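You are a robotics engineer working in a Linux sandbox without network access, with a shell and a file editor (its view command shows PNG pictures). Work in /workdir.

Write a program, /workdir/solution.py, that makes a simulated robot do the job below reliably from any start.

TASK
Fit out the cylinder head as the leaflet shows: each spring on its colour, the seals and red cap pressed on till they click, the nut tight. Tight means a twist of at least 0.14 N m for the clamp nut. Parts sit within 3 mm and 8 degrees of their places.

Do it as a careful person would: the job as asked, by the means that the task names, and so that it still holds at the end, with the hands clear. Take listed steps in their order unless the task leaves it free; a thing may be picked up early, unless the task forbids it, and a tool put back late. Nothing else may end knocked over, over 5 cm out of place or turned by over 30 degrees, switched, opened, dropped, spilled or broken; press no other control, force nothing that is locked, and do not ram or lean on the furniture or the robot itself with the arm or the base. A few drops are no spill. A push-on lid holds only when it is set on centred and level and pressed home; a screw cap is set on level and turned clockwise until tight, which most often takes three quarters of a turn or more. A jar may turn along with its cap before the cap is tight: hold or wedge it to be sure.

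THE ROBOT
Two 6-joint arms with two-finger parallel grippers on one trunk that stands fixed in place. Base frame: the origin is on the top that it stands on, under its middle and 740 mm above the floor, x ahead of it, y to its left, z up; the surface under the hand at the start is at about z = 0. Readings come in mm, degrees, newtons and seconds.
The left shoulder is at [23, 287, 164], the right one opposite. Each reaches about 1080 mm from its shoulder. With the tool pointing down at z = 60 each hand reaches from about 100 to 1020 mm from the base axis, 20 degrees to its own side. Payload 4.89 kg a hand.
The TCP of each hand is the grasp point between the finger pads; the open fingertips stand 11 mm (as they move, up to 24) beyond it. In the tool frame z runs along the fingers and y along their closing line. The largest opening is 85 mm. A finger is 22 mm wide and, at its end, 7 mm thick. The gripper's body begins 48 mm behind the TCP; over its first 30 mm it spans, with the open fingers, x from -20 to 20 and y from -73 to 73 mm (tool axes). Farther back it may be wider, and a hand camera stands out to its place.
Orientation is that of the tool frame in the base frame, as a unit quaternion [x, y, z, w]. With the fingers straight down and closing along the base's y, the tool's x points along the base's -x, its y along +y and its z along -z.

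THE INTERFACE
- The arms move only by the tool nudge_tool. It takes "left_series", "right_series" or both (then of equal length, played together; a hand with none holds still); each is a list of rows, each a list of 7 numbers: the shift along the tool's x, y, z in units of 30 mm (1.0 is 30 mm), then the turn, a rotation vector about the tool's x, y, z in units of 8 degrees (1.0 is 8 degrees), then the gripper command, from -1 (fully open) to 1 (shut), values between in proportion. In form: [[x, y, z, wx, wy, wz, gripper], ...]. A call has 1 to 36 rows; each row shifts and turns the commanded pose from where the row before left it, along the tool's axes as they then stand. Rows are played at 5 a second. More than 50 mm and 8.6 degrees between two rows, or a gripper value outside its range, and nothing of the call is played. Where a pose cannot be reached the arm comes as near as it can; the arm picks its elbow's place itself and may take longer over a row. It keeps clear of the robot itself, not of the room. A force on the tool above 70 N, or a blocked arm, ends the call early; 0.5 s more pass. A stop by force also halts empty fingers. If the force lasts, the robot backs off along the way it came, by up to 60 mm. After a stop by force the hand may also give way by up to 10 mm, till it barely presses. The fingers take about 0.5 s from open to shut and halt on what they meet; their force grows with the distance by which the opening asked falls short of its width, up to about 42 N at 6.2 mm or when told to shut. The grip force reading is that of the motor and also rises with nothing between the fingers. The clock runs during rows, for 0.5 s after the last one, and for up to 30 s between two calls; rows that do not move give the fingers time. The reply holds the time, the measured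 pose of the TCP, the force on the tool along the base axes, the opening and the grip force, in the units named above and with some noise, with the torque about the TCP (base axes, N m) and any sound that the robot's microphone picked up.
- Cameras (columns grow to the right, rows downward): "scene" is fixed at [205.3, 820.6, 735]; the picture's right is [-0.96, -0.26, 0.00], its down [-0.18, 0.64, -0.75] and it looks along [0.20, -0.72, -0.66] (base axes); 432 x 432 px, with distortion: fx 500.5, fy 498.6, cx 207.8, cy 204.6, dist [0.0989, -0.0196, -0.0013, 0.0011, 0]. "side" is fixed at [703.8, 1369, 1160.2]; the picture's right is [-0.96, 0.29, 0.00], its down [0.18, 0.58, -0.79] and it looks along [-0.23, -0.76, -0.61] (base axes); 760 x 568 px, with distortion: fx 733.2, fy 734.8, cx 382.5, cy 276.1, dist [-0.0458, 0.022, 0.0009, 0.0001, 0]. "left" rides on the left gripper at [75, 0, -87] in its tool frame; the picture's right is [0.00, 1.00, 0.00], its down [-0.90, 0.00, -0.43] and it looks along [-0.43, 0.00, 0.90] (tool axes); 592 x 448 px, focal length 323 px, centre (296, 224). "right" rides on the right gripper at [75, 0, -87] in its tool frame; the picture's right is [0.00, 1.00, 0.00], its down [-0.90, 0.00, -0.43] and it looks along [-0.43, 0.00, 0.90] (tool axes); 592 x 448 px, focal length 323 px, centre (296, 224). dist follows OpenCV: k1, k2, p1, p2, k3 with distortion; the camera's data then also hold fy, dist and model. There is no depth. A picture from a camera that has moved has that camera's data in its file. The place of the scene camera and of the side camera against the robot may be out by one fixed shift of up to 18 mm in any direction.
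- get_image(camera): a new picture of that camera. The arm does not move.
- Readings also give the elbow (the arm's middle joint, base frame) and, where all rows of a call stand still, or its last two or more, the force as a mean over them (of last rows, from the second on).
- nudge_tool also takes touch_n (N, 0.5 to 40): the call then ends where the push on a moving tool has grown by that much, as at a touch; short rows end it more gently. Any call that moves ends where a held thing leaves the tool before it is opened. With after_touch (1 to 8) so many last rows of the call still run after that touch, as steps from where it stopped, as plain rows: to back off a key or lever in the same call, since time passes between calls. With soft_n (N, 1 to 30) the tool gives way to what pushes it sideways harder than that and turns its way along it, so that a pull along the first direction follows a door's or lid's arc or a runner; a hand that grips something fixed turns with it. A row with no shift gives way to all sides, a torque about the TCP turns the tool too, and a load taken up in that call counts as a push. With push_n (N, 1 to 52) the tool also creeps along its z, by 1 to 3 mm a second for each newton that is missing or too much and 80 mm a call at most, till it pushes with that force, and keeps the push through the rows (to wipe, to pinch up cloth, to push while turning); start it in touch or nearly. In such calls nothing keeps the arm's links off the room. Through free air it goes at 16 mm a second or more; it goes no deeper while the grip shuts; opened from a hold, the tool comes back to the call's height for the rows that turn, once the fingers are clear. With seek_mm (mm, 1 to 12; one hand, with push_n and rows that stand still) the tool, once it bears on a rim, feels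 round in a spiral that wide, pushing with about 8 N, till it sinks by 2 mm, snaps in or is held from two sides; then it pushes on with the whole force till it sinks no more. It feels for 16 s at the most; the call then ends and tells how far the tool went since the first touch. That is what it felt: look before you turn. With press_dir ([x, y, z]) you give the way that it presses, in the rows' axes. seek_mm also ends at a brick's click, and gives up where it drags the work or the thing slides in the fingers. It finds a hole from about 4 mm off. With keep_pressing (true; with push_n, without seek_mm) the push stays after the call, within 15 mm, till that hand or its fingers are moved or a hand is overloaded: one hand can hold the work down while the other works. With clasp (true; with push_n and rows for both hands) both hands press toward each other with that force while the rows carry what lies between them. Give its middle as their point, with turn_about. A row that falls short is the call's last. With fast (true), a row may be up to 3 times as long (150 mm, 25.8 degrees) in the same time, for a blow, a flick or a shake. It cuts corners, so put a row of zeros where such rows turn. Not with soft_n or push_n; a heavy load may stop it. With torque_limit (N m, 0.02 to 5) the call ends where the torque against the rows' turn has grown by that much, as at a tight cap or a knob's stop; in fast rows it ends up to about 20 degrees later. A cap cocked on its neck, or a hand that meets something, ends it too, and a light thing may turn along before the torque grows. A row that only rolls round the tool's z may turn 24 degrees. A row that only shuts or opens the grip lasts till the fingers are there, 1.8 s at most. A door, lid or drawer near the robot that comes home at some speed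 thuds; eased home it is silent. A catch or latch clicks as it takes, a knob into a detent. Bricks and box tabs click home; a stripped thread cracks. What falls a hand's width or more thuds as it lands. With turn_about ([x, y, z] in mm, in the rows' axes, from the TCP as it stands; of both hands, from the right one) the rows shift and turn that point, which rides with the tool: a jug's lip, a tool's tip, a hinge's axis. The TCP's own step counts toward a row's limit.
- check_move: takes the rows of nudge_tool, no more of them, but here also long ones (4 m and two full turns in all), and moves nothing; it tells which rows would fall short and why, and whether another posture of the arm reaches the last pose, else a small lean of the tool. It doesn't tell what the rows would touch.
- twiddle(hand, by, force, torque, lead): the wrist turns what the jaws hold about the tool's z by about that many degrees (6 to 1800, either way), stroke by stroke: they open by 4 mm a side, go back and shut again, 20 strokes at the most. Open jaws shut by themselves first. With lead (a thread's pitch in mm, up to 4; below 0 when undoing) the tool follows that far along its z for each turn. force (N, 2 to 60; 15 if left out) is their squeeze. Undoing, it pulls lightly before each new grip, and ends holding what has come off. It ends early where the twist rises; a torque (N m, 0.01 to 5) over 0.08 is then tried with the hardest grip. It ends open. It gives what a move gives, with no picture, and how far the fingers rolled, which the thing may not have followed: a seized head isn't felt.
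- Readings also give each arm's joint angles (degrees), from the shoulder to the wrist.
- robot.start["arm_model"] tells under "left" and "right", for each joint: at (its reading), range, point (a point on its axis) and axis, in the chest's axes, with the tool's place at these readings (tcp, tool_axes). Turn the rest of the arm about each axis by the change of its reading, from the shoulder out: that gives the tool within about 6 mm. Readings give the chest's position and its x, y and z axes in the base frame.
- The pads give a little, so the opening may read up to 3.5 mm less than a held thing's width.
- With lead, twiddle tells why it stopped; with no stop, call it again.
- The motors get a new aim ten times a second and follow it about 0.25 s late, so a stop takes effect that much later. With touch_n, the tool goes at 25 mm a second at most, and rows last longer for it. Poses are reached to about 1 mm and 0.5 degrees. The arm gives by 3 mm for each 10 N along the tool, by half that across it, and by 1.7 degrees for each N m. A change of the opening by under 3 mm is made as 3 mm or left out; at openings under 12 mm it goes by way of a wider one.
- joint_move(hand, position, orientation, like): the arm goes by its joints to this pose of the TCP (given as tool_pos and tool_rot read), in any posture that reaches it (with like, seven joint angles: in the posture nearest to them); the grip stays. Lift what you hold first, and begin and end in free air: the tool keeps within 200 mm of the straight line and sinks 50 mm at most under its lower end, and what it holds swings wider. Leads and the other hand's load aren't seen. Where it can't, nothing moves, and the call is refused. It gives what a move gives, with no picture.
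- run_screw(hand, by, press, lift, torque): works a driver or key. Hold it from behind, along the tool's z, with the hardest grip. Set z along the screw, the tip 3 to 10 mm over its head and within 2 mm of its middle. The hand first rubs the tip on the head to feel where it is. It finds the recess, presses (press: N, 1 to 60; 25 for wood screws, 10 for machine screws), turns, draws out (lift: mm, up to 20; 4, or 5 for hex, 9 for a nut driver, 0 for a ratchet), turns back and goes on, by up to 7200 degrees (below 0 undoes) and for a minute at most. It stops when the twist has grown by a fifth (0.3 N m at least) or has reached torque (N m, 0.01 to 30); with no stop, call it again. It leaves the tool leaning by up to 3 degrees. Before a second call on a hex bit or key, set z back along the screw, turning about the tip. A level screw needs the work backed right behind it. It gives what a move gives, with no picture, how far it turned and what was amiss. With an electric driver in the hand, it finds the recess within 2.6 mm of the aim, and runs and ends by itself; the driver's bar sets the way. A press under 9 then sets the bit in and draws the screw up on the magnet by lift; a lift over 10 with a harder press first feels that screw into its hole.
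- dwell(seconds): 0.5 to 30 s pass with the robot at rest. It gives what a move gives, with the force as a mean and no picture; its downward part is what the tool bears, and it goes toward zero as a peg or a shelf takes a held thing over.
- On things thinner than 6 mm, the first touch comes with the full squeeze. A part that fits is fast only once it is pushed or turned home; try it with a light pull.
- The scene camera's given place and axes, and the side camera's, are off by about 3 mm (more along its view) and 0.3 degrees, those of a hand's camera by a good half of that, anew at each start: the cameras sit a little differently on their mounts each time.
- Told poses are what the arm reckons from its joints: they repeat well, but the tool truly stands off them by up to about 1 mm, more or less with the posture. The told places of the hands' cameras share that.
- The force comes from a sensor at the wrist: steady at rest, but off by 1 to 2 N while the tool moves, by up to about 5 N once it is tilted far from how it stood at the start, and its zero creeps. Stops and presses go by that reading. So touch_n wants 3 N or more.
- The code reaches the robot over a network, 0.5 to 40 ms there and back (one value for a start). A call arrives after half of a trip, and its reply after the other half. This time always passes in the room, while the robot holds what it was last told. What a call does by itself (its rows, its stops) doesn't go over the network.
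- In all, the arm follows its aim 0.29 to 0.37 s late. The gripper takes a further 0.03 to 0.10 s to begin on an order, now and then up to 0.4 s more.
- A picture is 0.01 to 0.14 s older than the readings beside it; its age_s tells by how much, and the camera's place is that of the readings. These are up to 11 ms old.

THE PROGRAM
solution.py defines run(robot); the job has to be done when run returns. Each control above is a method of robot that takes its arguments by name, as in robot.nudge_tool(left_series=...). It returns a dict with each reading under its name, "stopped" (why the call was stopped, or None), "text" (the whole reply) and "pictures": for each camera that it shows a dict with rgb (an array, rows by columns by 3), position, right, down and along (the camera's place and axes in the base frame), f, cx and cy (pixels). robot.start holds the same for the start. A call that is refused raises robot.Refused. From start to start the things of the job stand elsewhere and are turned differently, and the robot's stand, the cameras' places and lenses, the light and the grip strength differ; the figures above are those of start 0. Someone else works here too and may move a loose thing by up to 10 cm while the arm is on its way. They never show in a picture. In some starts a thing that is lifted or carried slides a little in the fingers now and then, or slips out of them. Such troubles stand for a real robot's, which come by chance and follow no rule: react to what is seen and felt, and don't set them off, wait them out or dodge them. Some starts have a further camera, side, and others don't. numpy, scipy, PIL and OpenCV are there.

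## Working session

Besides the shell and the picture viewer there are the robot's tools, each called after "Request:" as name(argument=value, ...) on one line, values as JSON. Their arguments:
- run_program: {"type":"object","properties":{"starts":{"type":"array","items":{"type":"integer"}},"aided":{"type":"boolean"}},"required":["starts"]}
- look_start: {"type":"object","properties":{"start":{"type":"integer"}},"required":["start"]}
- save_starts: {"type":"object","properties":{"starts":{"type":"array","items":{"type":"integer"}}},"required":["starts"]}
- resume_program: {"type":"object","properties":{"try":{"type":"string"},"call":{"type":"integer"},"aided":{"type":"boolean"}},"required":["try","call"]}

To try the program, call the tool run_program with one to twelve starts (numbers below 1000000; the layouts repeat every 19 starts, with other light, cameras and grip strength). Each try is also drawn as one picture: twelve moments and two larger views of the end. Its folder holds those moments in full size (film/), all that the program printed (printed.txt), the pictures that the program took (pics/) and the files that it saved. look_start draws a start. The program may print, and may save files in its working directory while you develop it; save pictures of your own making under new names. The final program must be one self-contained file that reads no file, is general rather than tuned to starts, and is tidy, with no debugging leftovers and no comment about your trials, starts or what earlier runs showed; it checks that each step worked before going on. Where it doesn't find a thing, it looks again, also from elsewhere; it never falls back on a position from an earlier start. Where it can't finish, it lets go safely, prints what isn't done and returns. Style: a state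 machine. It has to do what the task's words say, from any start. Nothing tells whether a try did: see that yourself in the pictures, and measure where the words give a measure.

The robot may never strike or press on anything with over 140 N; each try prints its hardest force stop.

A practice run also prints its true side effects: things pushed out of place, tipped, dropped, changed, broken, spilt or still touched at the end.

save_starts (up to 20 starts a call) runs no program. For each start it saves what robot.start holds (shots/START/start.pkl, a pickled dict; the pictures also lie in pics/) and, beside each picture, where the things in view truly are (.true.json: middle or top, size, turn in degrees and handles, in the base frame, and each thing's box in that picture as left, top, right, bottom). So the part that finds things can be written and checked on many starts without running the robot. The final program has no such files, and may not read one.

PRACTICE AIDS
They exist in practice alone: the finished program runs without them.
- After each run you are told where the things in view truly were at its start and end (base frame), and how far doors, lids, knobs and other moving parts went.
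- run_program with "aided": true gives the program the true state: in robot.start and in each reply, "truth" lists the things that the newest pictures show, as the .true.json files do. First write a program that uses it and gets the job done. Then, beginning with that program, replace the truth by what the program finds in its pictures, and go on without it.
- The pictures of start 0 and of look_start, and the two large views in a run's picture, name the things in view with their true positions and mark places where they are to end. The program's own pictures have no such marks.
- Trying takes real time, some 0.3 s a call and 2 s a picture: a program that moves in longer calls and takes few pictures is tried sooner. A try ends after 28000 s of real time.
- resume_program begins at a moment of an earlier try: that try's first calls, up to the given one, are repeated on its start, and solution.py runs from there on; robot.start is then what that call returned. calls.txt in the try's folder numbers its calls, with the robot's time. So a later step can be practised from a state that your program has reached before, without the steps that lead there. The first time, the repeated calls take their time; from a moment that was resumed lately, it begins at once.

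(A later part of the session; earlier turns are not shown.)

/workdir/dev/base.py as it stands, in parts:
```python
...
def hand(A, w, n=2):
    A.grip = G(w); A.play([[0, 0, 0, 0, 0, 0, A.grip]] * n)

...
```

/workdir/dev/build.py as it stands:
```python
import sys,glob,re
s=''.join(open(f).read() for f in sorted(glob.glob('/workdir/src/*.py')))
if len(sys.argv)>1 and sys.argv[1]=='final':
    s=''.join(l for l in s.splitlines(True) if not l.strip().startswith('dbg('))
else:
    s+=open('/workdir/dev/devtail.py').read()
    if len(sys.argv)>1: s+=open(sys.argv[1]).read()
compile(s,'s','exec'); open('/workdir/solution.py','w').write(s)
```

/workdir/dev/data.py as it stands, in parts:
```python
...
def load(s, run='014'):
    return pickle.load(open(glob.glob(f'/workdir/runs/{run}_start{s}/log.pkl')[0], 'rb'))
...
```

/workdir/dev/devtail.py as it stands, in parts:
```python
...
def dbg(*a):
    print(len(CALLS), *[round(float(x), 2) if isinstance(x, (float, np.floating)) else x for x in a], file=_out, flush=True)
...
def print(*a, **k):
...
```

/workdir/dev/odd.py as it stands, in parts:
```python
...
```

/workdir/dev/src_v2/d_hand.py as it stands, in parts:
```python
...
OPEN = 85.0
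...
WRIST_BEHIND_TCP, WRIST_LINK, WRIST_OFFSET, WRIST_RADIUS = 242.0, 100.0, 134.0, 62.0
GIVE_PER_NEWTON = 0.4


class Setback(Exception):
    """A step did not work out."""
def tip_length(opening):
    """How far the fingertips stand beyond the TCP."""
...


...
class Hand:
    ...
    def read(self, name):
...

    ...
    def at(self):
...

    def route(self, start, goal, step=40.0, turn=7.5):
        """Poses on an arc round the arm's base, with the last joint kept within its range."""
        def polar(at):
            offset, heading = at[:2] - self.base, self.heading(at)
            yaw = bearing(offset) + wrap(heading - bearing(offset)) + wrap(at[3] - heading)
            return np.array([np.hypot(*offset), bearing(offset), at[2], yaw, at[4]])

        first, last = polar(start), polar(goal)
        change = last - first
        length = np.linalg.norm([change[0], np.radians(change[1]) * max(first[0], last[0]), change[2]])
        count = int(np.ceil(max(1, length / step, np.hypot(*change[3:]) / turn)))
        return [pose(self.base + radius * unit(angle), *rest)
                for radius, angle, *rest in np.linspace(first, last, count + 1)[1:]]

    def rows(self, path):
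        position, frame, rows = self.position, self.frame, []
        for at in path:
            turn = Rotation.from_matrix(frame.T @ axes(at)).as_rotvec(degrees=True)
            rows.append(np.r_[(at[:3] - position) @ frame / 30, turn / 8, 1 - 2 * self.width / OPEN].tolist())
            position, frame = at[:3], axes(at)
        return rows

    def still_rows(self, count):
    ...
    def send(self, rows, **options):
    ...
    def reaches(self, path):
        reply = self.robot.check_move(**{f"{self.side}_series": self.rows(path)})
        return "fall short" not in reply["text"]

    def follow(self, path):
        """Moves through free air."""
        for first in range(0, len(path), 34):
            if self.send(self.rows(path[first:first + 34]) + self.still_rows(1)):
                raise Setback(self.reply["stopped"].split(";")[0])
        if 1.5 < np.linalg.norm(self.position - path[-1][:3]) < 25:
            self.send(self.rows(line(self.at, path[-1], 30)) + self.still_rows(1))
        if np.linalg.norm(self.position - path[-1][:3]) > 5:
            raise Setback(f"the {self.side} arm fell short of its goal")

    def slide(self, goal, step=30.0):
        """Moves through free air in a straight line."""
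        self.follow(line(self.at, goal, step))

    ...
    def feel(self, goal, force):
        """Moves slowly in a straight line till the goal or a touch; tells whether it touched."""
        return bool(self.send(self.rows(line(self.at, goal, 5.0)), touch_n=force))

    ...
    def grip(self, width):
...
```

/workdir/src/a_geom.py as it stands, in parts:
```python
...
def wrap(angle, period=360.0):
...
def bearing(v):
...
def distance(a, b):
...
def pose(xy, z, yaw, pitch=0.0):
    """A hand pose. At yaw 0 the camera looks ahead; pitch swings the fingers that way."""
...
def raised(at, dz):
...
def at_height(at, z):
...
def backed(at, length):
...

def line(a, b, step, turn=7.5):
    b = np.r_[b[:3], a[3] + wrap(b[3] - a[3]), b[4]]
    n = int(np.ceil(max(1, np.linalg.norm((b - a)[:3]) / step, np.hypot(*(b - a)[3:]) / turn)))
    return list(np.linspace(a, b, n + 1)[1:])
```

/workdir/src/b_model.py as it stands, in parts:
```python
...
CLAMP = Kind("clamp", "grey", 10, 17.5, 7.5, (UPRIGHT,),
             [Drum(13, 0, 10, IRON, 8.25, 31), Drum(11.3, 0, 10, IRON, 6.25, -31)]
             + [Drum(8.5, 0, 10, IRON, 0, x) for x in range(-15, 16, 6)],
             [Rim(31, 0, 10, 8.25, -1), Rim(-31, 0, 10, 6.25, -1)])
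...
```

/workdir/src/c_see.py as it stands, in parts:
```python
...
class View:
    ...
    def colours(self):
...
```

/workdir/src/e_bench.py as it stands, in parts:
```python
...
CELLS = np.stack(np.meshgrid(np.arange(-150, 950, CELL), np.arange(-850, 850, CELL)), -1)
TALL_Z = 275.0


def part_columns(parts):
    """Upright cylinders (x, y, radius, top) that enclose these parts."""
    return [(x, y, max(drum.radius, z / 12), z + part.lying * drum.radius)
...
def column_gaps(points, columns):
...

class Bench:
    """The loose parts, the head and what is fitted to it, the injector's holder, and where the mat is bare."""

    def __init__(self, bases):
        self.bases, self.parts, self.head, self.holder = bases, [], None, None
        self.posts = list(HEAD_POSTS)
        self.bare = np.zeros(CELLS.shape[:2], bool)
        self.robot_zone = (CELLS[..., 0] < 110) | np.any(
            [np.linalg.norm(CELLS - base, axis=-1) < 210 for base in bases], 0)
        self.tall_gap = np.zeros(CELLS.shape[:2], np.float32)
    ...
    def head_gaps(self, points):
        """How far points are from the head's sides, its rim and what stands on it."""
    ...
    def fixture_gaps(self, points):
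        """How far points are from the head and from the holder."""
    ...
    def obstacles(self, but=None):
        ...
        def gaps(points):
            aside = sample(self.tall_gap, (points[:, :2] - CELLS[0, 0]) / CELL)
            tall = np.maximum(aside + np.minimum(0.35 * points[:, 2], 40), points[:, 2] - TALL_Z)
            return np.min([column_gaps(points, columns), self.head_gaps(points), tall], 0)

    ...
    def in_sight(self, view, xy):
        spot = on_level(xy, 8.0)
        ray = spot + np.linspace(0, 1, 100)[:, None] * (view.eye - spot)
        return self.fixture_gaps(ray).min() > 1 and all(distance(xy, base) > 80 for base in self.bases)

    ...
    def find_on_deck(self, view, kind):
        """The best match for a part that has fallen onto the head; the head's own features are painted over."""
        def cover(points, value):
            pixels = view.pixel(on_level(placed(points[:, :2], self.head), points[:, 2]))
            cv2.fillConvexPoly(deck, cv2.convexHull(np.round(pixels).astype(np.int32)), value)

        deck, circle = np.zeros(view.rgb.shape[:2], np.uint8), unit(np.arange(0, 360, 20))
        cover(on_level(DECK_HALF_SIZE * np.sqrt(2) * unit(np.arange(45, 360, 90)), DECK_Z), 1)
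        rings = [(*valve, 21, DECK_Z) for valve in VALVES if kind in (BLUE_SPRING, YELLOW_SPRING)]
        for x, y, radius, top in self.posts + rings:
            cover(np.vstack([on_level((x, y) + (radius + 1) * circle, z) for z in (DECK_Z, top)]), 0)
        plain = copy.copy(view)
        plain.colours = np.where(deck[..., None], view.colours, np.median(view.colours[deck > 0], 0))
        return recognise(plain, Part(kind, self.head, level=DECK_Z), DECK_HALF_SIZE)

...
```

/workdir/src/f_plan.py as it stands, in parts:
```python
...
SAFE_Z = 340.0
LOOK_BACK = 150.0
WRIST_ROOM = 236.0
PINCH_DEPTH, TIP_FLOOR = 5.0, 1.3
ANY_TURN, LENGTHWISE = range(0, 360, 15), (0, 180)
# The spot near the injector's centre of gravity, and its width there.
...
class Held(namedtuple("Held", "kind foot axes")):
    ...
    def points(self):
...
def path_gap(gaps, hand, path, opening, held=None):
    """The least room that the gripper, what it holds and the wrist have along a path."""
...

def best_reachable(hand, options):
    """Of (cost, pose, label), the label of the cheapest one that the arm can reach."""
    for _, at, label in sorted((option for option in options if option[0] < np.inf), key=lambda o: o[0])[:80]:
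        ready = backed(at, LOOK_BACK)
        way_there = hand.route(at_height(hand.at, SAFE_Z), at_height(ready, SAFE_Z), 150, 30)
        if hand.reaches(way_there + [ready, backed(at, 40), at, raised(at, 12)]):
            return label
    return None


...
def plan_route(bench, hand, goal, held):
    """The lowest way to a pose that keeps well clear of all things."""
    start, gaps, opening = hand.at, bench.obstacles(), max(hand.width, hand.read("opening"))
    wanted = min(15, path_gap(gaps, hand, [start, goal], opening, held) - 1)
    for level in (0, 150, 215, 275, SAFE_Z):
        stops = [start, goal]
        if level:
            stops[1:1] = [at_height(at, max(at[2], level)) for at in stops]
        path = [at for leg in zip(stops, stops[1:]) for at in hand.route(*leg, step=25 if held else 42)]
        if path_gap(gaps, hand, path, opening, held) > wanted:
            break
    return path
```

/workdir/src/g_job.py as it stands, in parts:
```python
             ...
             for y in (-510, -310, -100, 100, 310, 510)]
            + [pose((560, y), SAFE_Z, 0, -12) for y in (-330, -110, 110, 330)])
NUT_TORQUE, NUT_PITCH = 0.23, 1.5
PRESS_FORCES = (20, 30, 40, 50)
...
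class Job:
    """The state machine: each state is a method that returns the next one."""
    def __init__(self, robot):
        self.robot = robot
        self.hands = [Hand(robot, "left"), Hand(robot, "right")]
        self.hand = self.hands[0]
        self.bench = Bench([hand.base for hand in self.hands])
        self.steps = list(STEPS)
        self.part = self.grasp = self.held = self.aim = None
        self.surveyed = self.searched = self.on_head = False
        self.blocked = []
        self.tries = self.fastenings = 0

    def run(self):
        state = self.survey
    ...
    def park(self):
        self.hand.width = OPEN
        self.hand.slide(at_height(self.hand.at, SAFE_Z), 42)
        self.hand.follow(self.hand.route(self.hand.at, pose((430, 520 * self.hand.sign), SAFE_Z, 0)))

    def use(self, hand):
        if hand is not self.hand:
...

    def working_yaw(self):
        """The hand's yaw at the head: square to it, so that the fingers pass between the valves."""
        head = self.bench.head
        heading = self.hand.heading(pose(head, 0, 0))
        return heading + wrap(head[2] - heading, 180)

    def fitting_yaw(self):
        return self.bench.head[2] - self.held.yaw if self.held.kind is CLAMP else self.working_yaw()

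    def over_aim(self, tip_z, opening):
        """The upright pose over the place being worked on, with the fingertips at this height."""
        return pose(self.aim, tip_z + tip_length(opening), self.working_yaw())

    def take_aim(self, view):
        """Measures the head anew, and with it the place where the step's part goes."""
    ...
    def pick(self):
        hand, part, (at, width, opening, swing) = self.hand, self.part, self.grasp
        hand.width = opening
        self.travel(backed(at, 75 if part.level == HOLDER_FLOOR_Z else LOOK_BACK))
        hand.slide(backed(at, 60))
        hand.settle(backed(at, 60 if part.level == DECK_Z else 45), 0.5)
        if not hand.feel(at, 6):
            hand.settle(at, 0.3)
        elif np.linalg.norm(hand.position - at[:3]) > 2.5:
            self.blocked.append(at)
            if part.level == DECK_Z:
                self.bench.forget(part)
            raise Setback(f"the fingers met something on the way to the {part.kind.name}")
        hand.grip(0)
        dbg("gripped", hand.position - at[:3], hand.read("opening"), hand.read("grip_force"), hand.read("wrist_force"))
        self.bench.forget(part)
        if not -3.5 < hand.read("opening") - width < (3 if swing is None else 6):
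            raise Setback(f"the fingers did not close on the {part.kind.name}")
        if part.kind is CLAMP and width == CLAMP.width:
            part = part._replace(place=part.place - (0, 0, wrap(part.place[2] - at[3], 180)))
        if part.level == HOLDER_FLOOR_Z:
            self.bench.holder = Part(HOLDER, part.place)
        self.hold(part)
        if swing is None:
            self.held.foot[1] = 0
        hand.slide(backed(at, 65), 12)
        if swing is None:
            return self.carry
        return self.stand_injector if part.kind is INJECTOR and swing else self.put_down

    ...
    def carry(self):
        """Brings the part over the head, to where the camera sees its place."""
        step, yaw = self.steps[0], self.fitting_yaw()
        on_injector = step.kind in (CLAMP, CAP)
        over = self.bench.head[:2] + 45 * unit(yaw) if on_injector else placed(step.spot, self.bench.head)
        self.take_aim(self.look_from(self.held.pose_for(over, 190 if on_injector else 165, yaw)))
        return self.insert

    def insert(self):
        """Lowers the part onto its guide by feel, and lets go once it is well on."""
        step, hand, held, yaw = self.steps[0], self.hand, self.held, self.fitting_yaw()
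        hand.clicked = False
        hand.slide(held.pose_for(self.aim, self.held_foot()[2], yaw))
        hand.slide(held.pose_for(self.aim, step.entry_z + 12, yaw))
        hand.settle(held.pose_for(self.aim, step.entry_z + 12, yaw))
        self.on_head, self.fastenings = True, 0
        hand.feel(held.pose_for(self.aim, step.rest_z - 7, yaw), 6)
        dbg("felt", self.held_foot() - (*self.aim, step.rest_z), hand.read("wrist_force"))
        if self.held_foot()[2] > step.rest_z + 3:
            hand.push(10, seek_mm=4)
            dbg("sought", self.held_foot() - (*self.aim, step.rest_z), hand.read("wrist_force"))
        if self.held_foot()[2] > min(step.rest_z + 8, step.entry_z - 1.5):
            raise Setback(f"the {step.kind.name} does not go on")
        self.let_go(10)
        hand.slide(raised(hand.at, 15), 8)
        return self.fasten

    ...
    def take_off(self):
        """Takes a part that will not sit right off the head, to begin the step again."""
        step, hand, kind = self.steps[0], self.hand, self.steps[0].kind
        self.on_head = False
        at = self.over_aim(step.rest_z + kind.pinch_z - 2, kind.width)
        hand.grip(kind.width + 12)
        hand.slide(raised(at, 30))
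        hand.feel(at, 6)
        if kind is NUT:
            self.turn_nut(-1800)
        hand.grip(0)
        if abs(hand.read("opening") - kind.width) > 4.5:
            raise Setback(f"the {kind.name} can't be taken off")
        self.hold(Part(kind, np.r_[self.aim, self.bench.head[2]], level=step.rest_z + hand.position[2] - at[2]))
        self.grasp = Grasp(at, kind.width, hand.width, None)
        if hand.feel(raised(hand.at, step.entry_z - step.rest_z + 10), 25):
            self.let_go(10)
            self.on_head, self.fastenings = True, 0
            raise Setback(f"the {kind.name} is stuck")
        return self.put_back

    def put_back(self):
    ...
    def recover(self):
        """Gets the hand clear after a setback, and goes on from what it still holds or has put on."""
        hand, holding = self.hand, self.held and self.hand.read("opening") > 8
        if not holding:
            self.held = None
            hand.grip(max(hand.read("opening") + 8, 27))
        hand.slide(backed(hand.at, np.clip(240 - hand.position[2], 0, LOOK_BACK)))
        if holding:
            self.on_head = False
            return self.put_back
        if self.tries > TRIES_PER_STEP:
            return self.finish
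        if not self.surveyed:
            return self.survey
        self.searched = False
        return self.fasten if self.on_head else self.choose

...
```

View /workdir/dev/v.png

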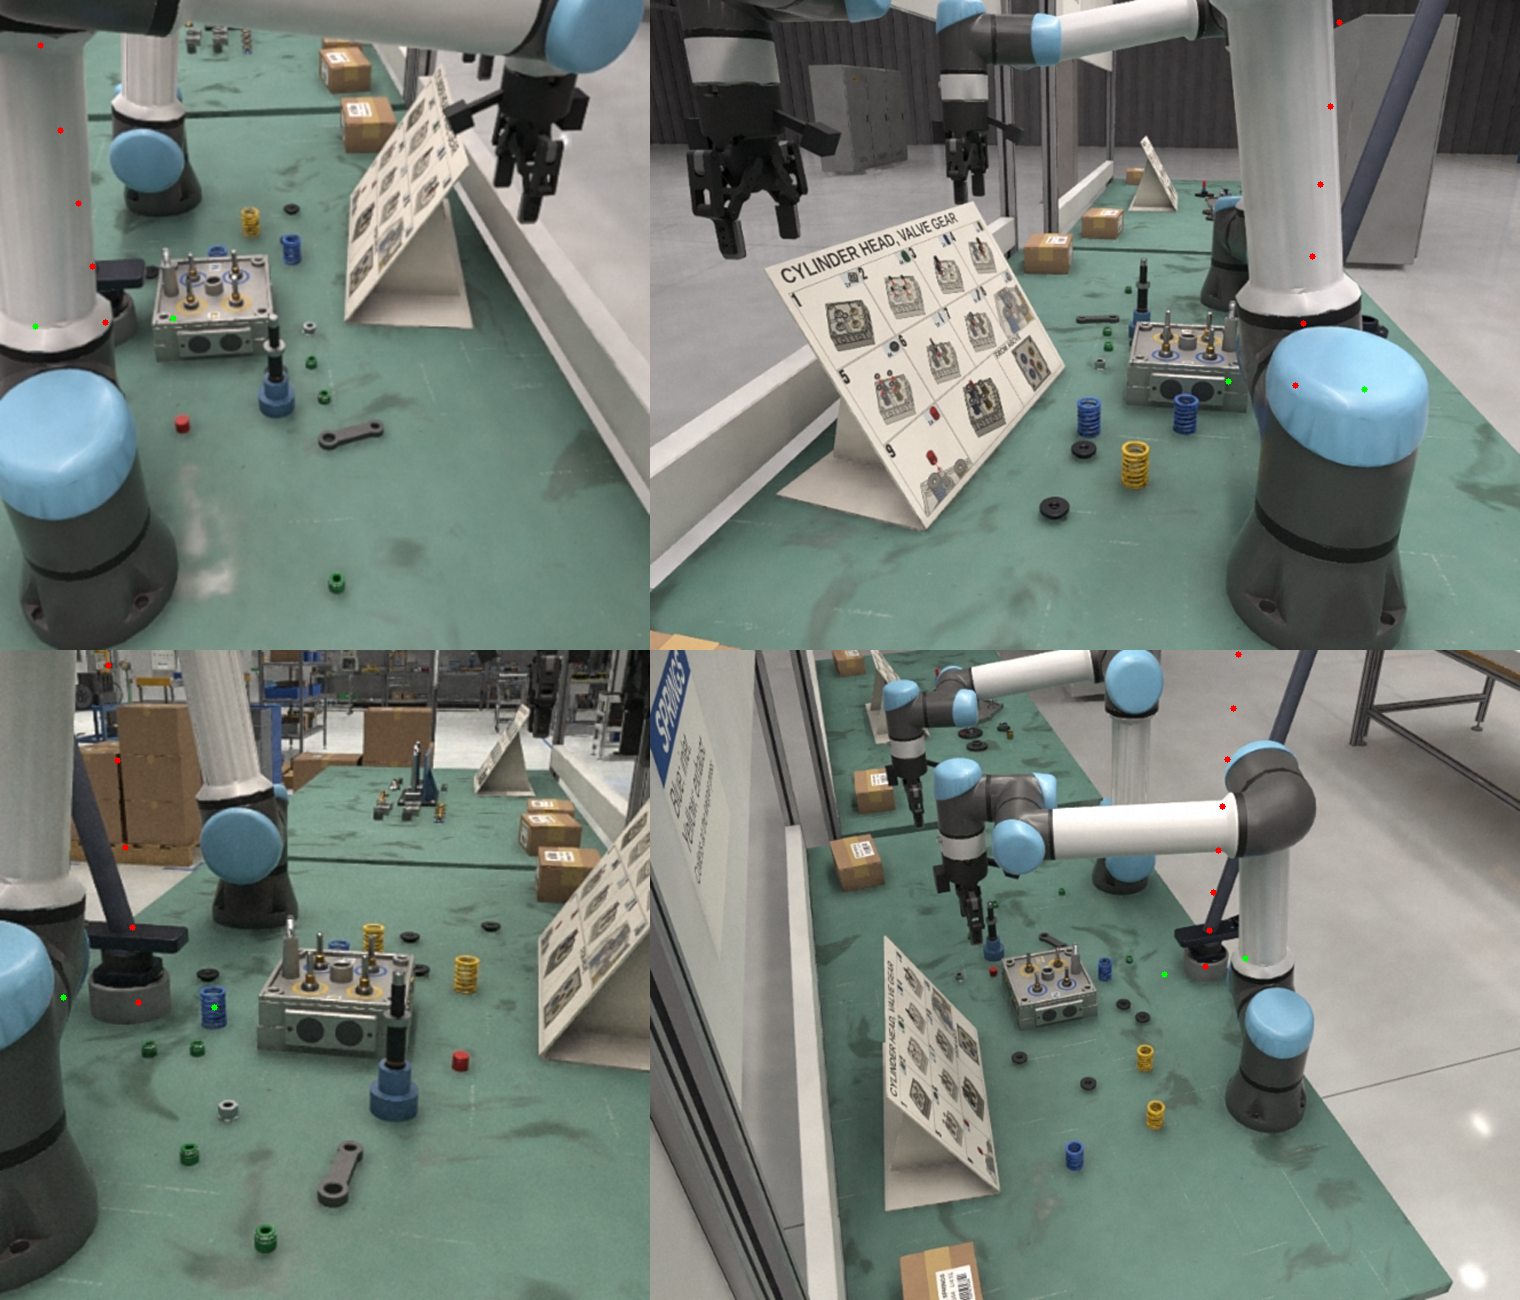

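```bash
cd /workdir && cp -r src dev/src_v3 && python - <<'E'
import re
def sub(f,a,b,n=1):
    s=open(f).read(); assert s.count(a)==n,(f,a,s.count(a)); open(f,'w').write(s.replace(a,b))
f='src/e_bench.py'
sub(f,'''TALL_Z = 275.0
''','''TALL_Z = 275.0
# The robot's own mast: its foot and bracket as upright cylinders, and its pole, which leans back.
MAST_FOOT = [(-10, 0, 55, 45)] + [(x, 0, 32, 103) for x in range(-45, 36, 20)]
POLE_RADIUS, POLE_LEAN = 25, 0.18
''')
sub(f,'''class Bench:
''','''def mast_gaps(points):
    pole = np.hypot(points[:, 0] + POLE_LEAN * points[:, 2], points[:, 1]) - POLE_RADIUS
    return np.minimum(pole, column_gaps(points, MAST_FOOT))


class Bench:
''')
sub(f,"self.head_gaps(points), tall], 0)","self.head_gaps(points), mast_gaps(points), tall], 0)")
sub(f,'''        return self.fixture_gaps(ray).min() > 1 and all(distance(xy, base) > 80 for base in self.bases)''',
'''        return (min(self.fixture_gaps(ray).min(), mast_gaps(ray).min()) > 1
                and all(distance(xy, base) > 80 for base in self.bases))''')
f='src/d_hand.py'
sub(f,'''    def rows(self, path):''','''    def drawn_in(self, at, radius):
        """This pose, moved towards the arm's base till it is no farther from it than radius."""
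        return np.r_[self.base + (at[:2] - self.base) * min(1, radius / distance(at, self.base)), at[2:]]

    def rows(self, path):''')
sub(f,'''        reply = self.robot.check_move(**{f"{self.side}_series": self.rows(path)})
''','''        sparse = path[::-(1 + len(path) // MOST_ROWS)][::-1]
        reply = self.robot.check_move(**{f"{self.side}_series": self.rows(sparse)})
''')
sub(f,'''        for first in range(0, len(path), 34):
            if self.send(self.rows(path[first:first + 34]) + self.still_rows(1)):''','''        for first in range(0, len(path), MOST_ROWS):
            if self.send(self.rows(path[first:first + MOST_ROWS]) + self.still_rows(1)):''')
sub(f,"GIVE_PER_NEWTON = 0.4\n","GIVE_PER_NEWTON = 0.4\nMOST_ROWS = 34\n")
f='src/f_plan.py'
sub(f,"WRIST_ROOM = 236.0\n","WRIST_ROOM = 236.0\nDETOUR_RADIUS = 280.0\n")
sub(f,'''def best_reachable(hand, options):''','''def way(hand, start, goal, level, radius, *steps):
    """The way between two poses that is at least this high and at most this far from the arm's base."""
    first, last = (at_height(at, max(at[2], level)) for at in (start, goal))
    stops = [start, first, hand.drawn_in(first, radius), hand.drawn_in(last, radius), last, goal]
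    legs = [leg for leg in zip(stops, stops[1:]) if not np.allclose(*leg)]
    return [at for leg in legs for at in hand.route(*leg, *steps)] or [goal]


def best_reachable(hand, options):''')
sub(f,'''        ready = backed(at, LOOK_BACK)
        way_there = hand.route(at_height(hand.at, SAFE_Z), at_height(ready, SAFE_Z), 150, 30)
        if hand.reaches(way_there + [ready, backed(at, 40), at, raised(at, 12)]):
''','''        start, ready = at_height(hand.at, SAFE_Z), backed(at, LOOK_BACK)
        way_there = way(hand, start, ready, SAFE_Z, np.inf, 150, 30)
        if path_gap(mast_gaps, hand, way_there, OPEN) < 30:
            way_there = way(hand, start, ready, SAFE_Z, DETOUR_RADIUS, 150, 30)
        if hand.reaches(way_there + [backed(at, 40), at, raised(at, 12)]):
''')
s=open(f).read()
i=s.index("    for level in (0, 150, 215, 275, SAFE_Z):")
s=s[:i]+'''    for radius, level in itertools.product((np.inf, DETOUR_RADIUS), (0, 150, 215, 275, SAFE_Z)):
        path = way(hand, start, goal, level, radius, 25 if held else 42)
        in_the_way = mast_gaps if level == SAFE_Z else gaps
        if path_gap(in_the_way, hand, path, opening, held) > wanted and hand.reaches(path):
            return path
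    raise Setback(f"the {hand.side} arm finds no way to its goal")
'''
open(f,'w').write(s)
f='src/g_job.py'
sub(f,'''            self.blocked.append(at)
''','')
sub(f,'''        hand, holding = self.hand, self.held and self.hand.read("opening") > 8
''','''        hand, holding = self.hand, self.held and self.hand.read("opening") > 8
        if self.grasp:
            self.blocked.append(self.grasp.at)
''')
sub(f,'''            + [pose((560, y), SAFE_Z, 0, -12) for y in (-330, -110, 110, 330)])''',
'''            + [pose((560, y), SAFE_Z, 0, -12) for y in (-330, -110, 110, 330)]
            + [pose((160, y), SAFE_Z, 0, -35) for y in (-160, 160)])''')
sub(f,'''        self.hand.slide(at_height(self.hand.at, SAFE_Z), 42)
        self.hand.follow(self.hand.route(self.hand.at, pose((430, 520 * self.hand.sign), SAFE_Z, 0)))
''','''        self.hand.slide(at_height(self.hand.at, SAFE_Z), 42)
        goal = pose((430, 520 * self.hand.sign), SAFE_Z, 0)
        self.hand.follow(first_reachable(self.hand, goal))
''') if False else None
E
grep -n "def park" -A5 src/g_job.py
```

```text
48:    def park(self):
49-        self.hand.width = OPEN
50-        self.hand.slide(at_height(self.hand.at, SAFE_Z), 42)
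51-        self.hand.follow(self.hand.route(self.hand.at, pose((430, 520 * self.hand.sign), SAFE_Z, 0)))
52-
53-    def use(self, hand):
```

```bash
cd /workdir && cat > dev/inject.py <<'E'

import random
P_DROP = {"seal": 0.4, "blue spring": 0.15, "yellow spring": 0.15, "retainer": 0.25, "injector": 0.8, "clamp": 0.8, "nut": 0.8, "cap": 0.8}
P_HEAD = 0.0
INJ = dict(job=None, rows=None, head=False, rng=None, count={})
_init, _hold, _follow = Job.__init__, Job.hold, Hand.follow
def init(self, robot):
    _init(self, robot)
    INJ["job"], INJ["rng"] = self, random.Random(int(robot.start["pictures"]["left"]["rgb"].sum()))
def hold(self, part):
    _hold(self, part)
    rng, n = INJ["rng"], len(self.steps)
    INJ["rows"] = None
    if self.grasp and self.grasp.swing is None and not INJ["count"].get(n) and rng.random() < P_DROP[part.kind.name]:
        INJ["head"] = rng.random() < P_HEAD
        INJ["rows"] = 99 if INJ["head"] else rng.randint(3, 16)
        INJ["count"][n] = 1
def follow(self, path):
    job = INJ["job"]
    if job.held and INJ["rows"] is not None:
        k = INJ["rows"]
        over = [i for i, at in enumerate(path) if distance(at, job.bench.head) < (70 if INJ["head"] else 120)]
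        if over and len(path) > 6:
            k = min(k, over[0])
        if k < min(len(path), 30):
            rows = self.rows(path[:k + 2])
            for r in rows[max(k - 1, 0):]:
                r[6] = 1 - 2 * (float(self.read("opening")) + 14) / OPEN
            self.send(rows)
            dbg("ODD injected drop", job.held.kind.name, self.position, "head", job.bench.head)
            INJ["rows"] = None
            self.grip(0)
            raise Setback("injected")
        INJ["rows"] -= len(path)
    _follow(self, path)
Job.__init__, Job.hold, Hand.follow = init, hold, follow
E
python dev/build.py
```

```text
(no output)
```

Request:
run_program(starts=[18,13,10], aided=true)

```text
start 18: the program ran to its end; ended at 1277 s after 1119 calls; force stops 0; side effects: none; picture: runs/026_start18/film.png
truly, at the start (base frame, mm): inlet spring middle [172.0, 142.0, 22.0], turned -38.0 degrees; valve retainer middle [252.0, -131.0, 6.0], turned -48.0 degrees; inlet spring middle [297.0, 168.0, 22.0], turned -137.0 degrees; valve retainer middle [309.0, 341.0, 6.0], turned -69.0 degrees; valve retainer middle [295.0, 223.0, 6.0], turned 0.0 degrees; exhaust spring middle [229.0, 270.0, 22.0], turned 6.0 degrees; valve retainer middle [58.0, 142.0, 6.0], turned -148.0 degrees; pencil injector middle [250.0, -190.0, 76.0], turned -90.0 degrees; injector clamp middle [340.0, -255.0, 5.0], turned 103.0 degrees; stem seal middle [295.0, -455.0, 8.0], turned 151.0 degrees; stem seal middle [303.0, -115.0, 8.0], turned -26.0 degrees; stem seal middle [313.0, -187.0, 8.0], turned -32.0 degrees; clamp nut middle [308.0, -37.0, 7.0], turned -179.0 degrees; injector cap middle [129.0, -219.0, 9.0], turned -178.0 degrees; leaflet middle [492.0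, 168.0, 133.0], turned -99.0 degrees
truly, at the end (base frame, mm): inlet spring middle [202.0, 34.0, 82.0], turned 34.0 degrees; valve retainer middle [202.0, 34.0, 104.0], turned -77.0 degrees; inlet spring middle [138.0, 34.0, 82.0], turned -91.0 degrees; valve retainer middle [138.0, 34.0, 104.0], turned -76.0 degrees; exhaust spring middle [138.0, -36.0, 82.0], turned -120.0 degrees; valve retainer middle [202.0, -36.0, 104.0], turned 18.0 degrees; exhaust spring middle [202.0, -36.0, 82.0], turned -21.0 degrees; valve retainer middle [138.0, -36.0, 104.0], turned -85.0 degrees; pencil injector middle [170.0, -1.0, 82.0], turned -115.0 degrees; injector clamp middle [140.0, -2.0, 115.0], turned -90.0 degrees; stem seal middle [202.0, -36.0, 77.0], turned -179.0 degrees; stem seal middle [202.0, 34.0, 77.0], turned -32.0 degrees; stem seal middle [138.0, -36.0, 77.0], turned -104.0 degrees; clamp nut middle [308.0, -37.0, 7.0], turned -179.0 degrees; parts carton middle [520.0, -660.0, 35.0], turned -85.0 degrees; parts carton middle [510.0, 680.0, 35.0], turned -93.0 degrees
Setback: the fingers did not close on the seal
Setback: the right arm fell short of its goal
Setback: the right arm fell short of its goal
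Setback: the right arm fell short of its goal
Setback: the fingers did not close on the clamp
Not done: clamp
Not done: nut
Not done: cap

start 13: the program ran to its end; ended at 1152 s after 968 calls; force stops 0; side effects: none; picture: runs/026_start13/film.png
truly, at the start (base frame, mm): inlet spring middle [242.0, 179.0, 22.0], turned 105.0 degrees; valve retainer middle [66.0, 115.0, 6.0], turned 159.0 degrees; inlet spring middle [117.0, -26.0, 22.0], turned -86.0 degrees; valve retainer middle [334.0, 335.0, 6.0], turned 177.0 degrees; exhaust spring middle [421.0, 143.0, 22.0], turned -46.0 degrees; valve retainer middle [355.0, 189.0, 6.0], turned -72.0 degrees; exhaust spring middle [283.0, 262.0, 22.0], turned -8.0 degrees; valve retainer middle [462.0, 414.0, 6.0], turned -159.0 degrees; pencil injector middle [350.0, -190.0, 76.0], turned -90.0 degrees; injector clamp middle [315.0, -310.0, 5.0], turned 174.0 degrees; stem seal middle [270.0, -407.0, 8.0], turned 86.0 degrees; stem seal middle [69.0, -120.0, 8.0], turned -179.0 degrees; stem seal middle [121.0, -108.0, 8.0], turned 17.0 degrees; stem seal middle [178.0, -310.0, 8.0], turned 108.0 degrees; clamp nut middle [192.0, -232.0, 7.0], turned -143.0 degrees; injector cap middle [415.0, -89.0, 9.0], turned -13.0 degrees
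truly, at the end (base frame, mm): inlet spring middle [238.0, 34.0, 82.0], turned 135.0 degrees; valve retainer middle [302.0, -36.0, 104.0], turned -135.0 degrees; inlet spring middle [302.0, 35.0, 82.0], turned -106.0 degrees; valve retainer middle [238.0, 34.0, 104.0], turned 162.0 degrees; exhaust spring middle [302.0, -35.0, 82.0], turned -28.0 degrees; valve retainer middle [302.0, 35.0, 104.0], turned -56.0 degrees; exhaust spring middle [238.0, -35.0, 82.0], turned -15.0 degrees; valve retainer middle [238.0, -35.0, 104.0], turned -169.0 degrees; pencil injector middle [270.0, 0.0, 82.0], turned -104.0 degrees; injector clamp middle [240.0, 0.0, 115.0], turned -90.0 degrees; stem seal middle [302.0, -35.0, 77.0], turned 117.0 degrees; stem seal middle [238.0, 35.0, 77.0], turned 118.0 degrees; stem seal middle [302.0, 35.0, 77.0], turned -38.0 degrees; stem seal middle [238.0, -35.0, 77.0], turned 110.0 degrees; clamp nut middle [192.0, -232.0, 7.0], turned -143.0 degrees; injector cap middle [415.0, -89.0, 9.0], turned -13.0 degrees
Setback: the fingers did not close on the yellow spring
Setback: the right arm fell short of its goal
Setback: the right arm fell short of its goal
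Setback: the right arm fell short of its goal
Setback: the fingers did not close on the clamp
Setback: the fingers did not close on the clamp
Not done: clamp
Not done: nut
Not done: cap

start 10: the program ran to its end; ended at 1164 s after 800 calls; force stops 0; side effects: none; picture: runs/026_start10/film.png
truly, at the start (base frame, mm): inlet spring middle [333.0, 68.0, 22.0], turned -15.0 degrees; valve retainer middle [394.0, 274.0, 6.0], turned -37.0 degrees; inlet spring middle [469.0, 35.0, 22.0], turned -170.0 degrees; valve retainer middle [342.0, 378.0, 6.0], turned 112.0 degrees; exhaust spring middle [324.0, 187.0, 22.0], turned 177.0 degrees; valve retainer middle [398.0, 31.0, 6.0], turned 66.0 degrees; exhaust spring middle [126.0, -48.0, 22.0], turned -41.0 degrees; valve retainer middle [211.0, 245.0, 6.0], turned 169.0 degrees; pencil injector middle [450.0, -290.0, 76.0], turned -90.0 degrees; injector clamp middle [286.0, -289.0, 5.0], turned 116.0 degrees; stem seal middle [402.0, -232.0, 8.0], turned -129.0 degrees; stem seal middle [391.0, -503.0, 8.0], turned 68.0 degrees; stem seal middle [168.0, -257.0, 8.0], turned 36.0 degrees; stem seal middle [445.0, -451.0, 8.0], turned 151.0 degrees; clamp nut middle [256.0, -160.0, 7.0], turned 43.0 degrees; injector cap middle [520.0, -332.0, 9.0], turned -13.0 degrees
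truly, at the end (base frame, mm): inlet spring middle [338.0, -68.0, 82.0], turned 26.0 degrees; valve retainer middle [402.0, -137.0, 104.0], turned -39.0 degrees; inlet spring middle [402.0, -67.0, 82.0], turned -100.0 degrees; valve retainer middle [338.0, -68.0, 104.0], turned 101.0 degrees; exhaust spring middle [402.0, -137.0, 82.0], turned -164.0 degrees; valve retainer middle [402.0, -67.0, 104.0], turned 156.0 degrees; exhaust spring middle [338.0, -137.0, 82.0], turned -47.0 degrees; valve retainer middle [338.0, -137.0, 104.0], turned -177.0 degrees; pencil injector middle [370.0, -102.0, 82.0], turned -85.0 degrees; injector clamp middle [340.0, -102.0, 115.0], turned -90.0 degrees; stem seal middle [338.0, -137.0, 77.0], turned 111.0 degrees; stem seal middle [338.0, -67.0, 77.0], turned 60.0 degrees; stem seal middle [402.0, -137.0, 77.0], turned 178.0 degrees; clamp nut middle [308.0, -103.0, 127.0], turned 20.0 degrees; injector cap middle [370.0, -102.0, 151.0], turned -1.0 degrees
```

```bash
cd /workdir && for s in 18 13; do n=$(grep -n "state carry clamp" runs/026_start$s/dbg.txt | head -1 | cut -d: -f1); sed -n "$((n-6)),$((n+42))p" runs/026_start$s/dbg.txt | cut -c1-220; echo; done
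```

```text
766 state inspect clamp
767 plan [ 340.33 -255.17 -166.76] 0 Grasp(at=array([ 340.33, -255.17,   26.71,   13.24,    0.  ]), width=17.5, opening=31.5, swing=None)
770 recognised 0 [ 339.83 -255.09 -166.76] 0.79
771 plan [ 340.03 -255.01 -166.82] 0 Grasp(at=array([ 340.03, -255.01,   26.71,   13.18,    0.  ]), width=17.5, opening=31.5, swing=None)
771 state pick clamp
785 gripped [ 0.37  0.71 -0.91] 17.7 42.6 [0.3 0.7 2.3]
786 state carry clamp
789 head [169.84  -0.93   0.41] 0.62
789 injector top [ 0.07 -0.43  0.  ]
789 state insert clamp
797 felt [ 0.34 -0.48 -0.  ] [0.1 0.9 2. ]
799 state fasten clamp
799 state check_seat clamp
806 PRINT Setback: the right arm fell short of its goal
806 state recover clamp
808 state fasten clamp
808 state check_seat clamp
810 PRINT Setback: the right arm fell short of its goal
810 state recover clamp
812 state fasten clamp
812 state take_off clamp
814 PRINT Setback: the right arm fell short of its goal
814 state recover clamp
816 state choose clamp
816 state inspect clamp
817 plan [ 322.02 -256.36 -171.24] 0 Grasp(at=array([ 322.02, -256.36,   26.71,    8.76,    0.  ]), width=17.5, opening=31.5, swing=None)
820 recognised 0 [ 315.04 -261.34 -160.74] 0.39
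820 state choose clamp
820 state search clamp
833 on deck 0 [87.78 88.11 43.91] inf
836 on deck 0 [87.78 88.11 34.91] 4.0719546104266e+37
839 on deck 0 [ 93.43 -57.74  55.91] 0.5
842 on deck 0 [244.26 -79.67 226.91] 0.04
845 on deck 0 [ 86.12  79.47 214.91] 0.07
845 state choose clamp
847 state inspect clamp
848 plan [87.78 88.11 43.91] 0 Grasp(at=array([111.95, 115.98,  87.68, 253.91, -15.  ]), width=26, opening=40.0, swing=0)
848 state pick clamp
858 gripped [ 0.05 -0.58  0.32] 0.0 28.7 [-0.2  1.7  0.1]
858 PRINT Setback: the fingers did not close on the clamp
858 state recover clamp
861 state choose clamp
861 state search clamp
878 on deck 0 [254.22 -72.69  40.91] inf
881 on deck 0 [ 79.48  88.11 214.91] nan
884 on deck 0 [87.78 86.44 37.91] 4.0719546104266e+37
887 on deck 0 [236.95 -18.21  90.41] 0.39
890 on deck 0 [236.95 -17.87 268.91] 0.44
961 state choose clamp

647 state inspect clamp
648 plan [ 315.53 -313.85   83.58] 0 Grasp(at=array([ 315.53, -313.85,   26.71,   83.58,    0.  ]), width=17.5, opening=31.5, swing=None)
652 recognised 0 [ 315.16 -309.44  263.58] 0.76
653 plan [ 315.01 -309.55  263.88] 0 Grasp(at=array([ 315.01, -309.55,   26.71,  443.88,    0.  ]), width=17.5, opening=31.5, swing=None)
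653 state pick clamp
665 gripped [-0.31  0.15  0.29] 17.6 35.0 [ 0.8 -0.7  0.7]
666 state carry clamp
669 head [269.99  -0.1   -0.14] 0.68
669 injector top [ 0.25 -0.03  0.  ]
669 state insert clamp
677 felt [ 0.36  0.5  -0.1 ] [-0.9 -0.6  1.4]
679 state fasten clamp
679 state check_seat clamp
688 PRINT Setback: the right arm fell short of its goal
688 state recover clamp
690 state fasten clamp
690 state check_seat clamp
692 PRINT Setback: the right arm fell short of its goal
692 state recover clamp
694 state fasten clamp
694 state take_off clamp
696 PRINT Setback: the right arm fell short of its goal
696 state recover clamp
698 state choose clamp
698 state search clamp
716 on deck 0 [179.96  88.27  41.86] inf
719 on deck 0 [182.62  83.62  34.36] inf
722 on deck 0 [357.7  -70.2   40.36] inf
725 on deck 0 [180.29  80.96  34.36] inf
728 on deck 0 [179.96 -63.89 307.36] inf
728 state choose clamp
730 state inspect clamp
731 plan [179.96  88.27  41.86] 0 Grasp(at=array([151.  ,  66.35,  86.99,  11.86,   0.  ]), width=22.6, opening=36.6, swing=0)
731 state pick clamp
742 gripped [0.6  0.55 0.51] 0.0 28.5 [ 0.6 -1.  -0.3]
742 PRINT Setback: the fingers did not close on the clamp
742 state recover clamp
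744 state choose clamp
744 state search clamp
759 on deck 0 [189.59  83.28  47.86] 0.03
762 on deck 0 [348.39 -75.19 214.36] inf
765 on deck 0 [217.83 -72.2  221.86] 0.32
768 on deck 0 [187.93  88.27  34.36] nan
771 on deck 0 [186.27 -69.21 127.36] inf
846 state choose clamp
846 state search clamp
858 on deck 0 [187.93  88.93  37.36] nan
861 on deck 0 [350.06 -81.83  44.86] inf
864 on deck 0 [356.04 -70.2   40.36] inf
```

```bash
cd /workdir && sed -n 795,816p runs/026_start18/calls.txt | cut -c1-420; python - <<'E'
import pickle,numpy as np
d=pickle.load(open('/workdir/shots/18/start.pkl','rb'))
print(d['arm_model']['right']['range'],d['arm_model']['right']['at'])
E
```

```text
795 924.8 s nudge_tool
796 925.9 s nudge_tool
797 929.2 s nudge_tool
798 930.6 s nudge_tool
799 932.0 s nudge_tool
800 933.0 s nudge_tool
801 935.3 s nudge_tool
802 936.8 s nudge_tool
803 937.7 s nudge_tool
804 938.6 s nudge_tool
805 939.5 s nudge_tool
806 940.4 s nudge_tool
807 941.9 s nudge_tool
808 943.5 s nudge_tool
809 944.8 s nudge_tool
810 945.7 s nudge_tool
811 947.2 s nudge_tool
812 948.3 s nudge_tool
813 949.8 s nudge_tool
814 950.7 s nudge_tool
815 952.2 s nudge_tool
816 953.3 s nudge_tool
[[-170.0, 170.0], [-95.0, 112.0], [0.0, 0.0], [2.0, 164.0], [-66.0, 273.0], [-170.0, 170.0], [-175.0, 175.0]] [16.79, 8.48, 0.0, 93.03, 101.54, 89.98, 16.82]
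```

```bash
cd /workdir && cat > dev/ed.py <<'E'
def sub(f,a,b,n=1):
    f='/workdir/src/'+{'a':'a_geom','b':'b_model','c':'c_see','d':'d_hand','e':'e_bench','f':'f_plan','g':'g_job'}[f]+'.py'
    s=open(f).read(); assert s.count(a)==n,(f,a,s.count(a)); open(f,'w').write(s.replace(a,b))
E
cd dev && python - <<'E'
from ed import sub
sub('a','''

def line(a, b, step, turn=7.5):
    b = np.r_[b[:3], a[3] + wrap(b[3] - a[3]), b[4]]
    n = int(np.ceil(max(1, np.linalg.norm((b - a)[:3]) / step, np.hypot(*(b - a)[3:]) / turn)))
    return list(np.linspace(a, b, n + 1)[1:])
''','')
sub('d','''    def route(self, start, goal, step=40.0, turn=7.5):
        """Poses on an arc round the arm's base, with the last joint kept within its range."""
        def polar(at):
            offset, heading = at[:2] - self.base, self.heading(at)
            yaw = bearing(offset) + wrap(heading - bearing(offset)) + wrap(at[3] - heading)
            return np.array([np.hypot(*offset), bearing(offset), at[2], yaw, at[4]])

        first, last = polar(start), polar(goal)
''','''    def unwound(self, at):
        """The same pose, its yaw counted so that turning to it keeps the last joint within its range."""
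        heading = self.heading(at)
        return np.r_[at[:3], heading + wrap(at[3] - heading), at[4]]

    def line(self, goal, step):
        """Poses on a straight line from where the hand is."""
        first, last = self.unwound(self.at), self.unwound(goal)
        change = last - first
        count = int(np.ceil(max(1, np.linalg.norm(change[:3]) / step, np.hypot(*change[3:]) / TURN_PER_ROW)))
        return list(np.linspace(first, last, count + 1)[1:])

    def route(self, start, goal, step=40.0, turn=TURN_PER_ROW):
        """Poses on an arc round the arm's base."""
        first, last = (np.r_[distance(at, self.base), bearing(at[:2] - self.base), self.unwound(at)[2:]]
                       for at in (start, goal))
''')
sub('d',"MOST_ROWS = 34\n","MOST_ROWS, TURN_PER_ROW = 34, 7.5\n")
sub('d',"line(self.at, path[-1], 30)","self.line(path[-1], 30)")
sub('d',"line(self.at, goal, step)","self.line(goal, step)")
sub('d',"line(self.at, goal, 5.0)","self.line(goal, 5.0)")
sub('e','''        plain = copy.copy(view)
        plain.colours = np.where(deck[..., None], view.colours, np.median(view.colours[deck > 0], 0))
''','''        plain, grain = copy.copy(view), np.random.default_rng(0).normal(0, 0.03, deck.shape + (1,))
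        blank = np.float32(np.median(view.colours[deck > 0], 0) + grain)
        plain.colours = np.where(deck[..., None], view.colours, blank)
''')
sub('g','''    def working_yaw(self):
        """The hand's yaw at the head: square to it, so that the fingers pass between the valves."""
        head = self.bench.head
        heading = self.hand.heading(pose(head, 0, 0))
        return heading + wrap(head[2] - heading, 180)

    def fitting_yaw(self):
        return self.bench.head[2] - self.held.yaw if self.held.kind is CLAMP else self.working_yaw()
''','''    def fitting_yaw(self):
        """The hand's yaw at the head: square to it, so that the fingers pass between the valves."""
        head = self.bench.head
        if self.held.kind is CLAMP:
            return head[2] - self.held.yaw
        heading = self.hand.heading(pose(head, 0, 0))
        return self.yaw + wrap(head[2] - self.yaw, 180) if self.aim is not None else heading + wrap(head[2] - heading, 180)
''') if False else None
sub('g','''    def working_yaw(self):
        """The hand's yaw at the head: square to it, so that the fingers pass between the valves."""
        head = self.bench.head
        heading = self.hand.heading(pose(head, 0, 0))
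        return heading + wrap(head[2] - heading, 180)

    def fitting_yaw(self):
        return self.bench.head[2] - self.held.yaw if self.held.kind is CLAMP else self.working_yaw()

    def over_aim(self, tip_z, opening):
        """The upright pose over the place being worked on, with the fingertips at this height."""
        return pose(self.aim, tip_z + tip_length(opening), self.working_yaw())
''','''    def fitting_turn(self):
        """The hand's yaw from that of the head: square to it, so that the fingers pass between the valves."""
        head = self.bench.head
        if self.held.kind is CLAMP:
            return -self.held.yaw
        return 180 * round((self.hand.heading(pose(head, 0, 0)) - head[2]) / 180)

    def over_aim(self, tip_z, opening):
        """The upright pose over the place being worked on, with the fingertips at this height."""
        return pose(self.aim, tip_z + tip_length(opening), self.bench.head[2] + self.turn)
''')
sub('g',"self.part = self.grasp = self.held = self.aim = None","self.part = self.grasp = self.held = self.aim = self.turn = None")
sub('g',"        step, yaw = self.steps[0], self.fitting_yaw()\n","        self.turn = self.fitting_turn()\n        step, yaw = self.steps[0], self.bench.head[2] + self.turn\n")
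sub('g',"self.hand, self.held, self.fitting_yaw()","self.hand, self.held, self.bench.head[2] + self.turn")
sub('g','''        self.on_head = False
        at = self.over_aim(step.rest_z + kind.pinch_z - 2, kind.width)
''','''        self.fastenings = 0
        at = self.over_aim(step.rest_z + kind.pinch_z - 2, kind.width)
''')
sub('g','''        if abs(hand.read("opening") - kind.width) > 4.5:
            raise''','''        if abs(hand.read("opening") - kind.width) > 4.5:
            self.on_head = hand.read("opening") > kind.width
            raise''')
sub('g','''            self.on_head, self.fastenings = True, 0
            raise Setback(f"the {kind.name} is stuck")
''','''            raise Setback(f"the {kind.name} is stuck")
        self.on_head = False
''')
E
cd .. && python dev/build.py && python dev/odd.py 026 | cut -c1-170; grep -n "calls\|state inspect" runs/026_start18/dbg.txt | head -0
```

```text
026_start10

026_start13
  380 PRINT Setback: the fingers did not close on the yellow spring <pick yellow spring>
  688 PRINT Setback: the right arm fell short of its goal <check_seat clamp>
  692 PRINT Setback: the right arm fell short of its goal <check_seat clamp>
  696 PRINT Setback: the right arm fell short of its goal <take_off clamp>
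  742 PRINT Setback: the fingers did not close on the clamp <pick clamp>
  962 PRINT Setback: the fingers did not close on the clamp <pick clamp>
  968 PRINT Not done: clamp <finish clamp>
  968 PRINT Not done: nut <finish clamp>
  968 PRINT Not done: cap <finish clamp>
026_start18
  115 PRINT Setback: the fingers did not close on the seal <pick seal>
  806 PRINT Setback: the right arm fell short of its goal <check_seat clamp>
  810 PRINT Setback: the right arm fell short of its goal <check_seat clamp>
  814 PRINT Setback: the right arm fell short of its goal <take_off clamp>
  858 PRINT Setback: the fingers did not close on the clamp <pick clamp>
  1119 PRINT Not done: clamp <search clamp>
  1119 PRINT Not done: nut <search clamp>
  1119 PRINT Not done: cap <search clamp>
```

```bash
cd /workdir && grep -B8 -A9 "did not close on the yellow" runs/026_start13/dbg.txt | cut -c1-170;  grep -B8 -A9 "did not close on the seal" runs/026_start18/dbg.txt | cut -c1-170; python dev/build.py dev/inject.py
```

```text
365 top True [-0.19 -0.17  0.24] 20.4
366 state choose yellow spring
366 state inspect yellow spring
367 plan [ 283.75  262.58 -155.08] 0 Grasp(at=array([283.75, 262.58,  45.53,  -5.08,   0.  ]), width=31, opening=45.0, swing=None)
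370 recognised 0 [ 283.06  262.43 -155.08] 0.86
371 plan [ 282.97  262.35 -155.08] 0 Grasp(at=array([282.97, 262.35,  45.53,  -5.08,   0.  ]), width=31, opening=45.0, swing=None)
371 state pick yellow spring
380 gripped [-0.07 -0.35 -0.13] 0.0 28.3 [ 0.6 -0.9 -0.6]
380 PRINT Setback: the fingers did not close on the yellow spring
380 state recover yellow spring
382 state choose yellow spring
382 state search yellow spring
385 state choose yellow spring
385 state inspect yellow spring
386 plan [ 421.06  143.47 -167.37] 0 Grasp(at=array([421.06, 143.47,  45.53, -17.37,   0.  ]), width=31, opening=45.0, swing=None)
389 recognised 0 [ 420.92  142.91 -167.37] 0.82
390 plan [ 420.74  142.93 -167.37] 0 Grasp(at=array([420.74, 142.93,  45.53, -17.37,   0.  ]), width=31, opening=45.0, swing=None)
390 state pick yellow spring
97    heard: snap
99 state choose seal
99 state inspect seal
100 plan [ 313.86 -187.26  135.93] 0 Grasp(at=array([ 313.86, -187.26,   26.73,  420.93,    0.  ]), width=17, opening=31.0, swing=None)
103 recognised 0 [ 313.05 -187.09  135.93] 0.88
104 plan [ 313.13 -187.1   135.93] 0 Grasp(at=array([ 313.13, -187.1 ,   26.73,  420.93,    0.  ]), width=17, opening=31.0, swing=None)
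104 state pick seal
115 gripped [ 0.97  0.5  -0.13] 0.0 29.8 [0.  0.5 0.8]
115 PRINT Setback: the fingers did not close on the seal
115 state recover seal
117 state choose seal
117 state search seal
120 state choose seal
120 state inspect seal
121 plan [  41.39 -157.64 -148.2 ] 0 Grasp(at=array([  41.39, -157.64,   26.73,   61.8 ,    0.  ]), width=17, opening=31.0, swing=None)
124 recognised 0 [  41.06 -157.2  -148.2 ] 0.85
125 plan [  41.18 -157.22 -148.2 ] 0 Grasp(at=array([  41.18, -157.22,   26.73,   61.8 ,    0.  ]), width=17, opening=31.0, swing=None)
125 state pick seal
```

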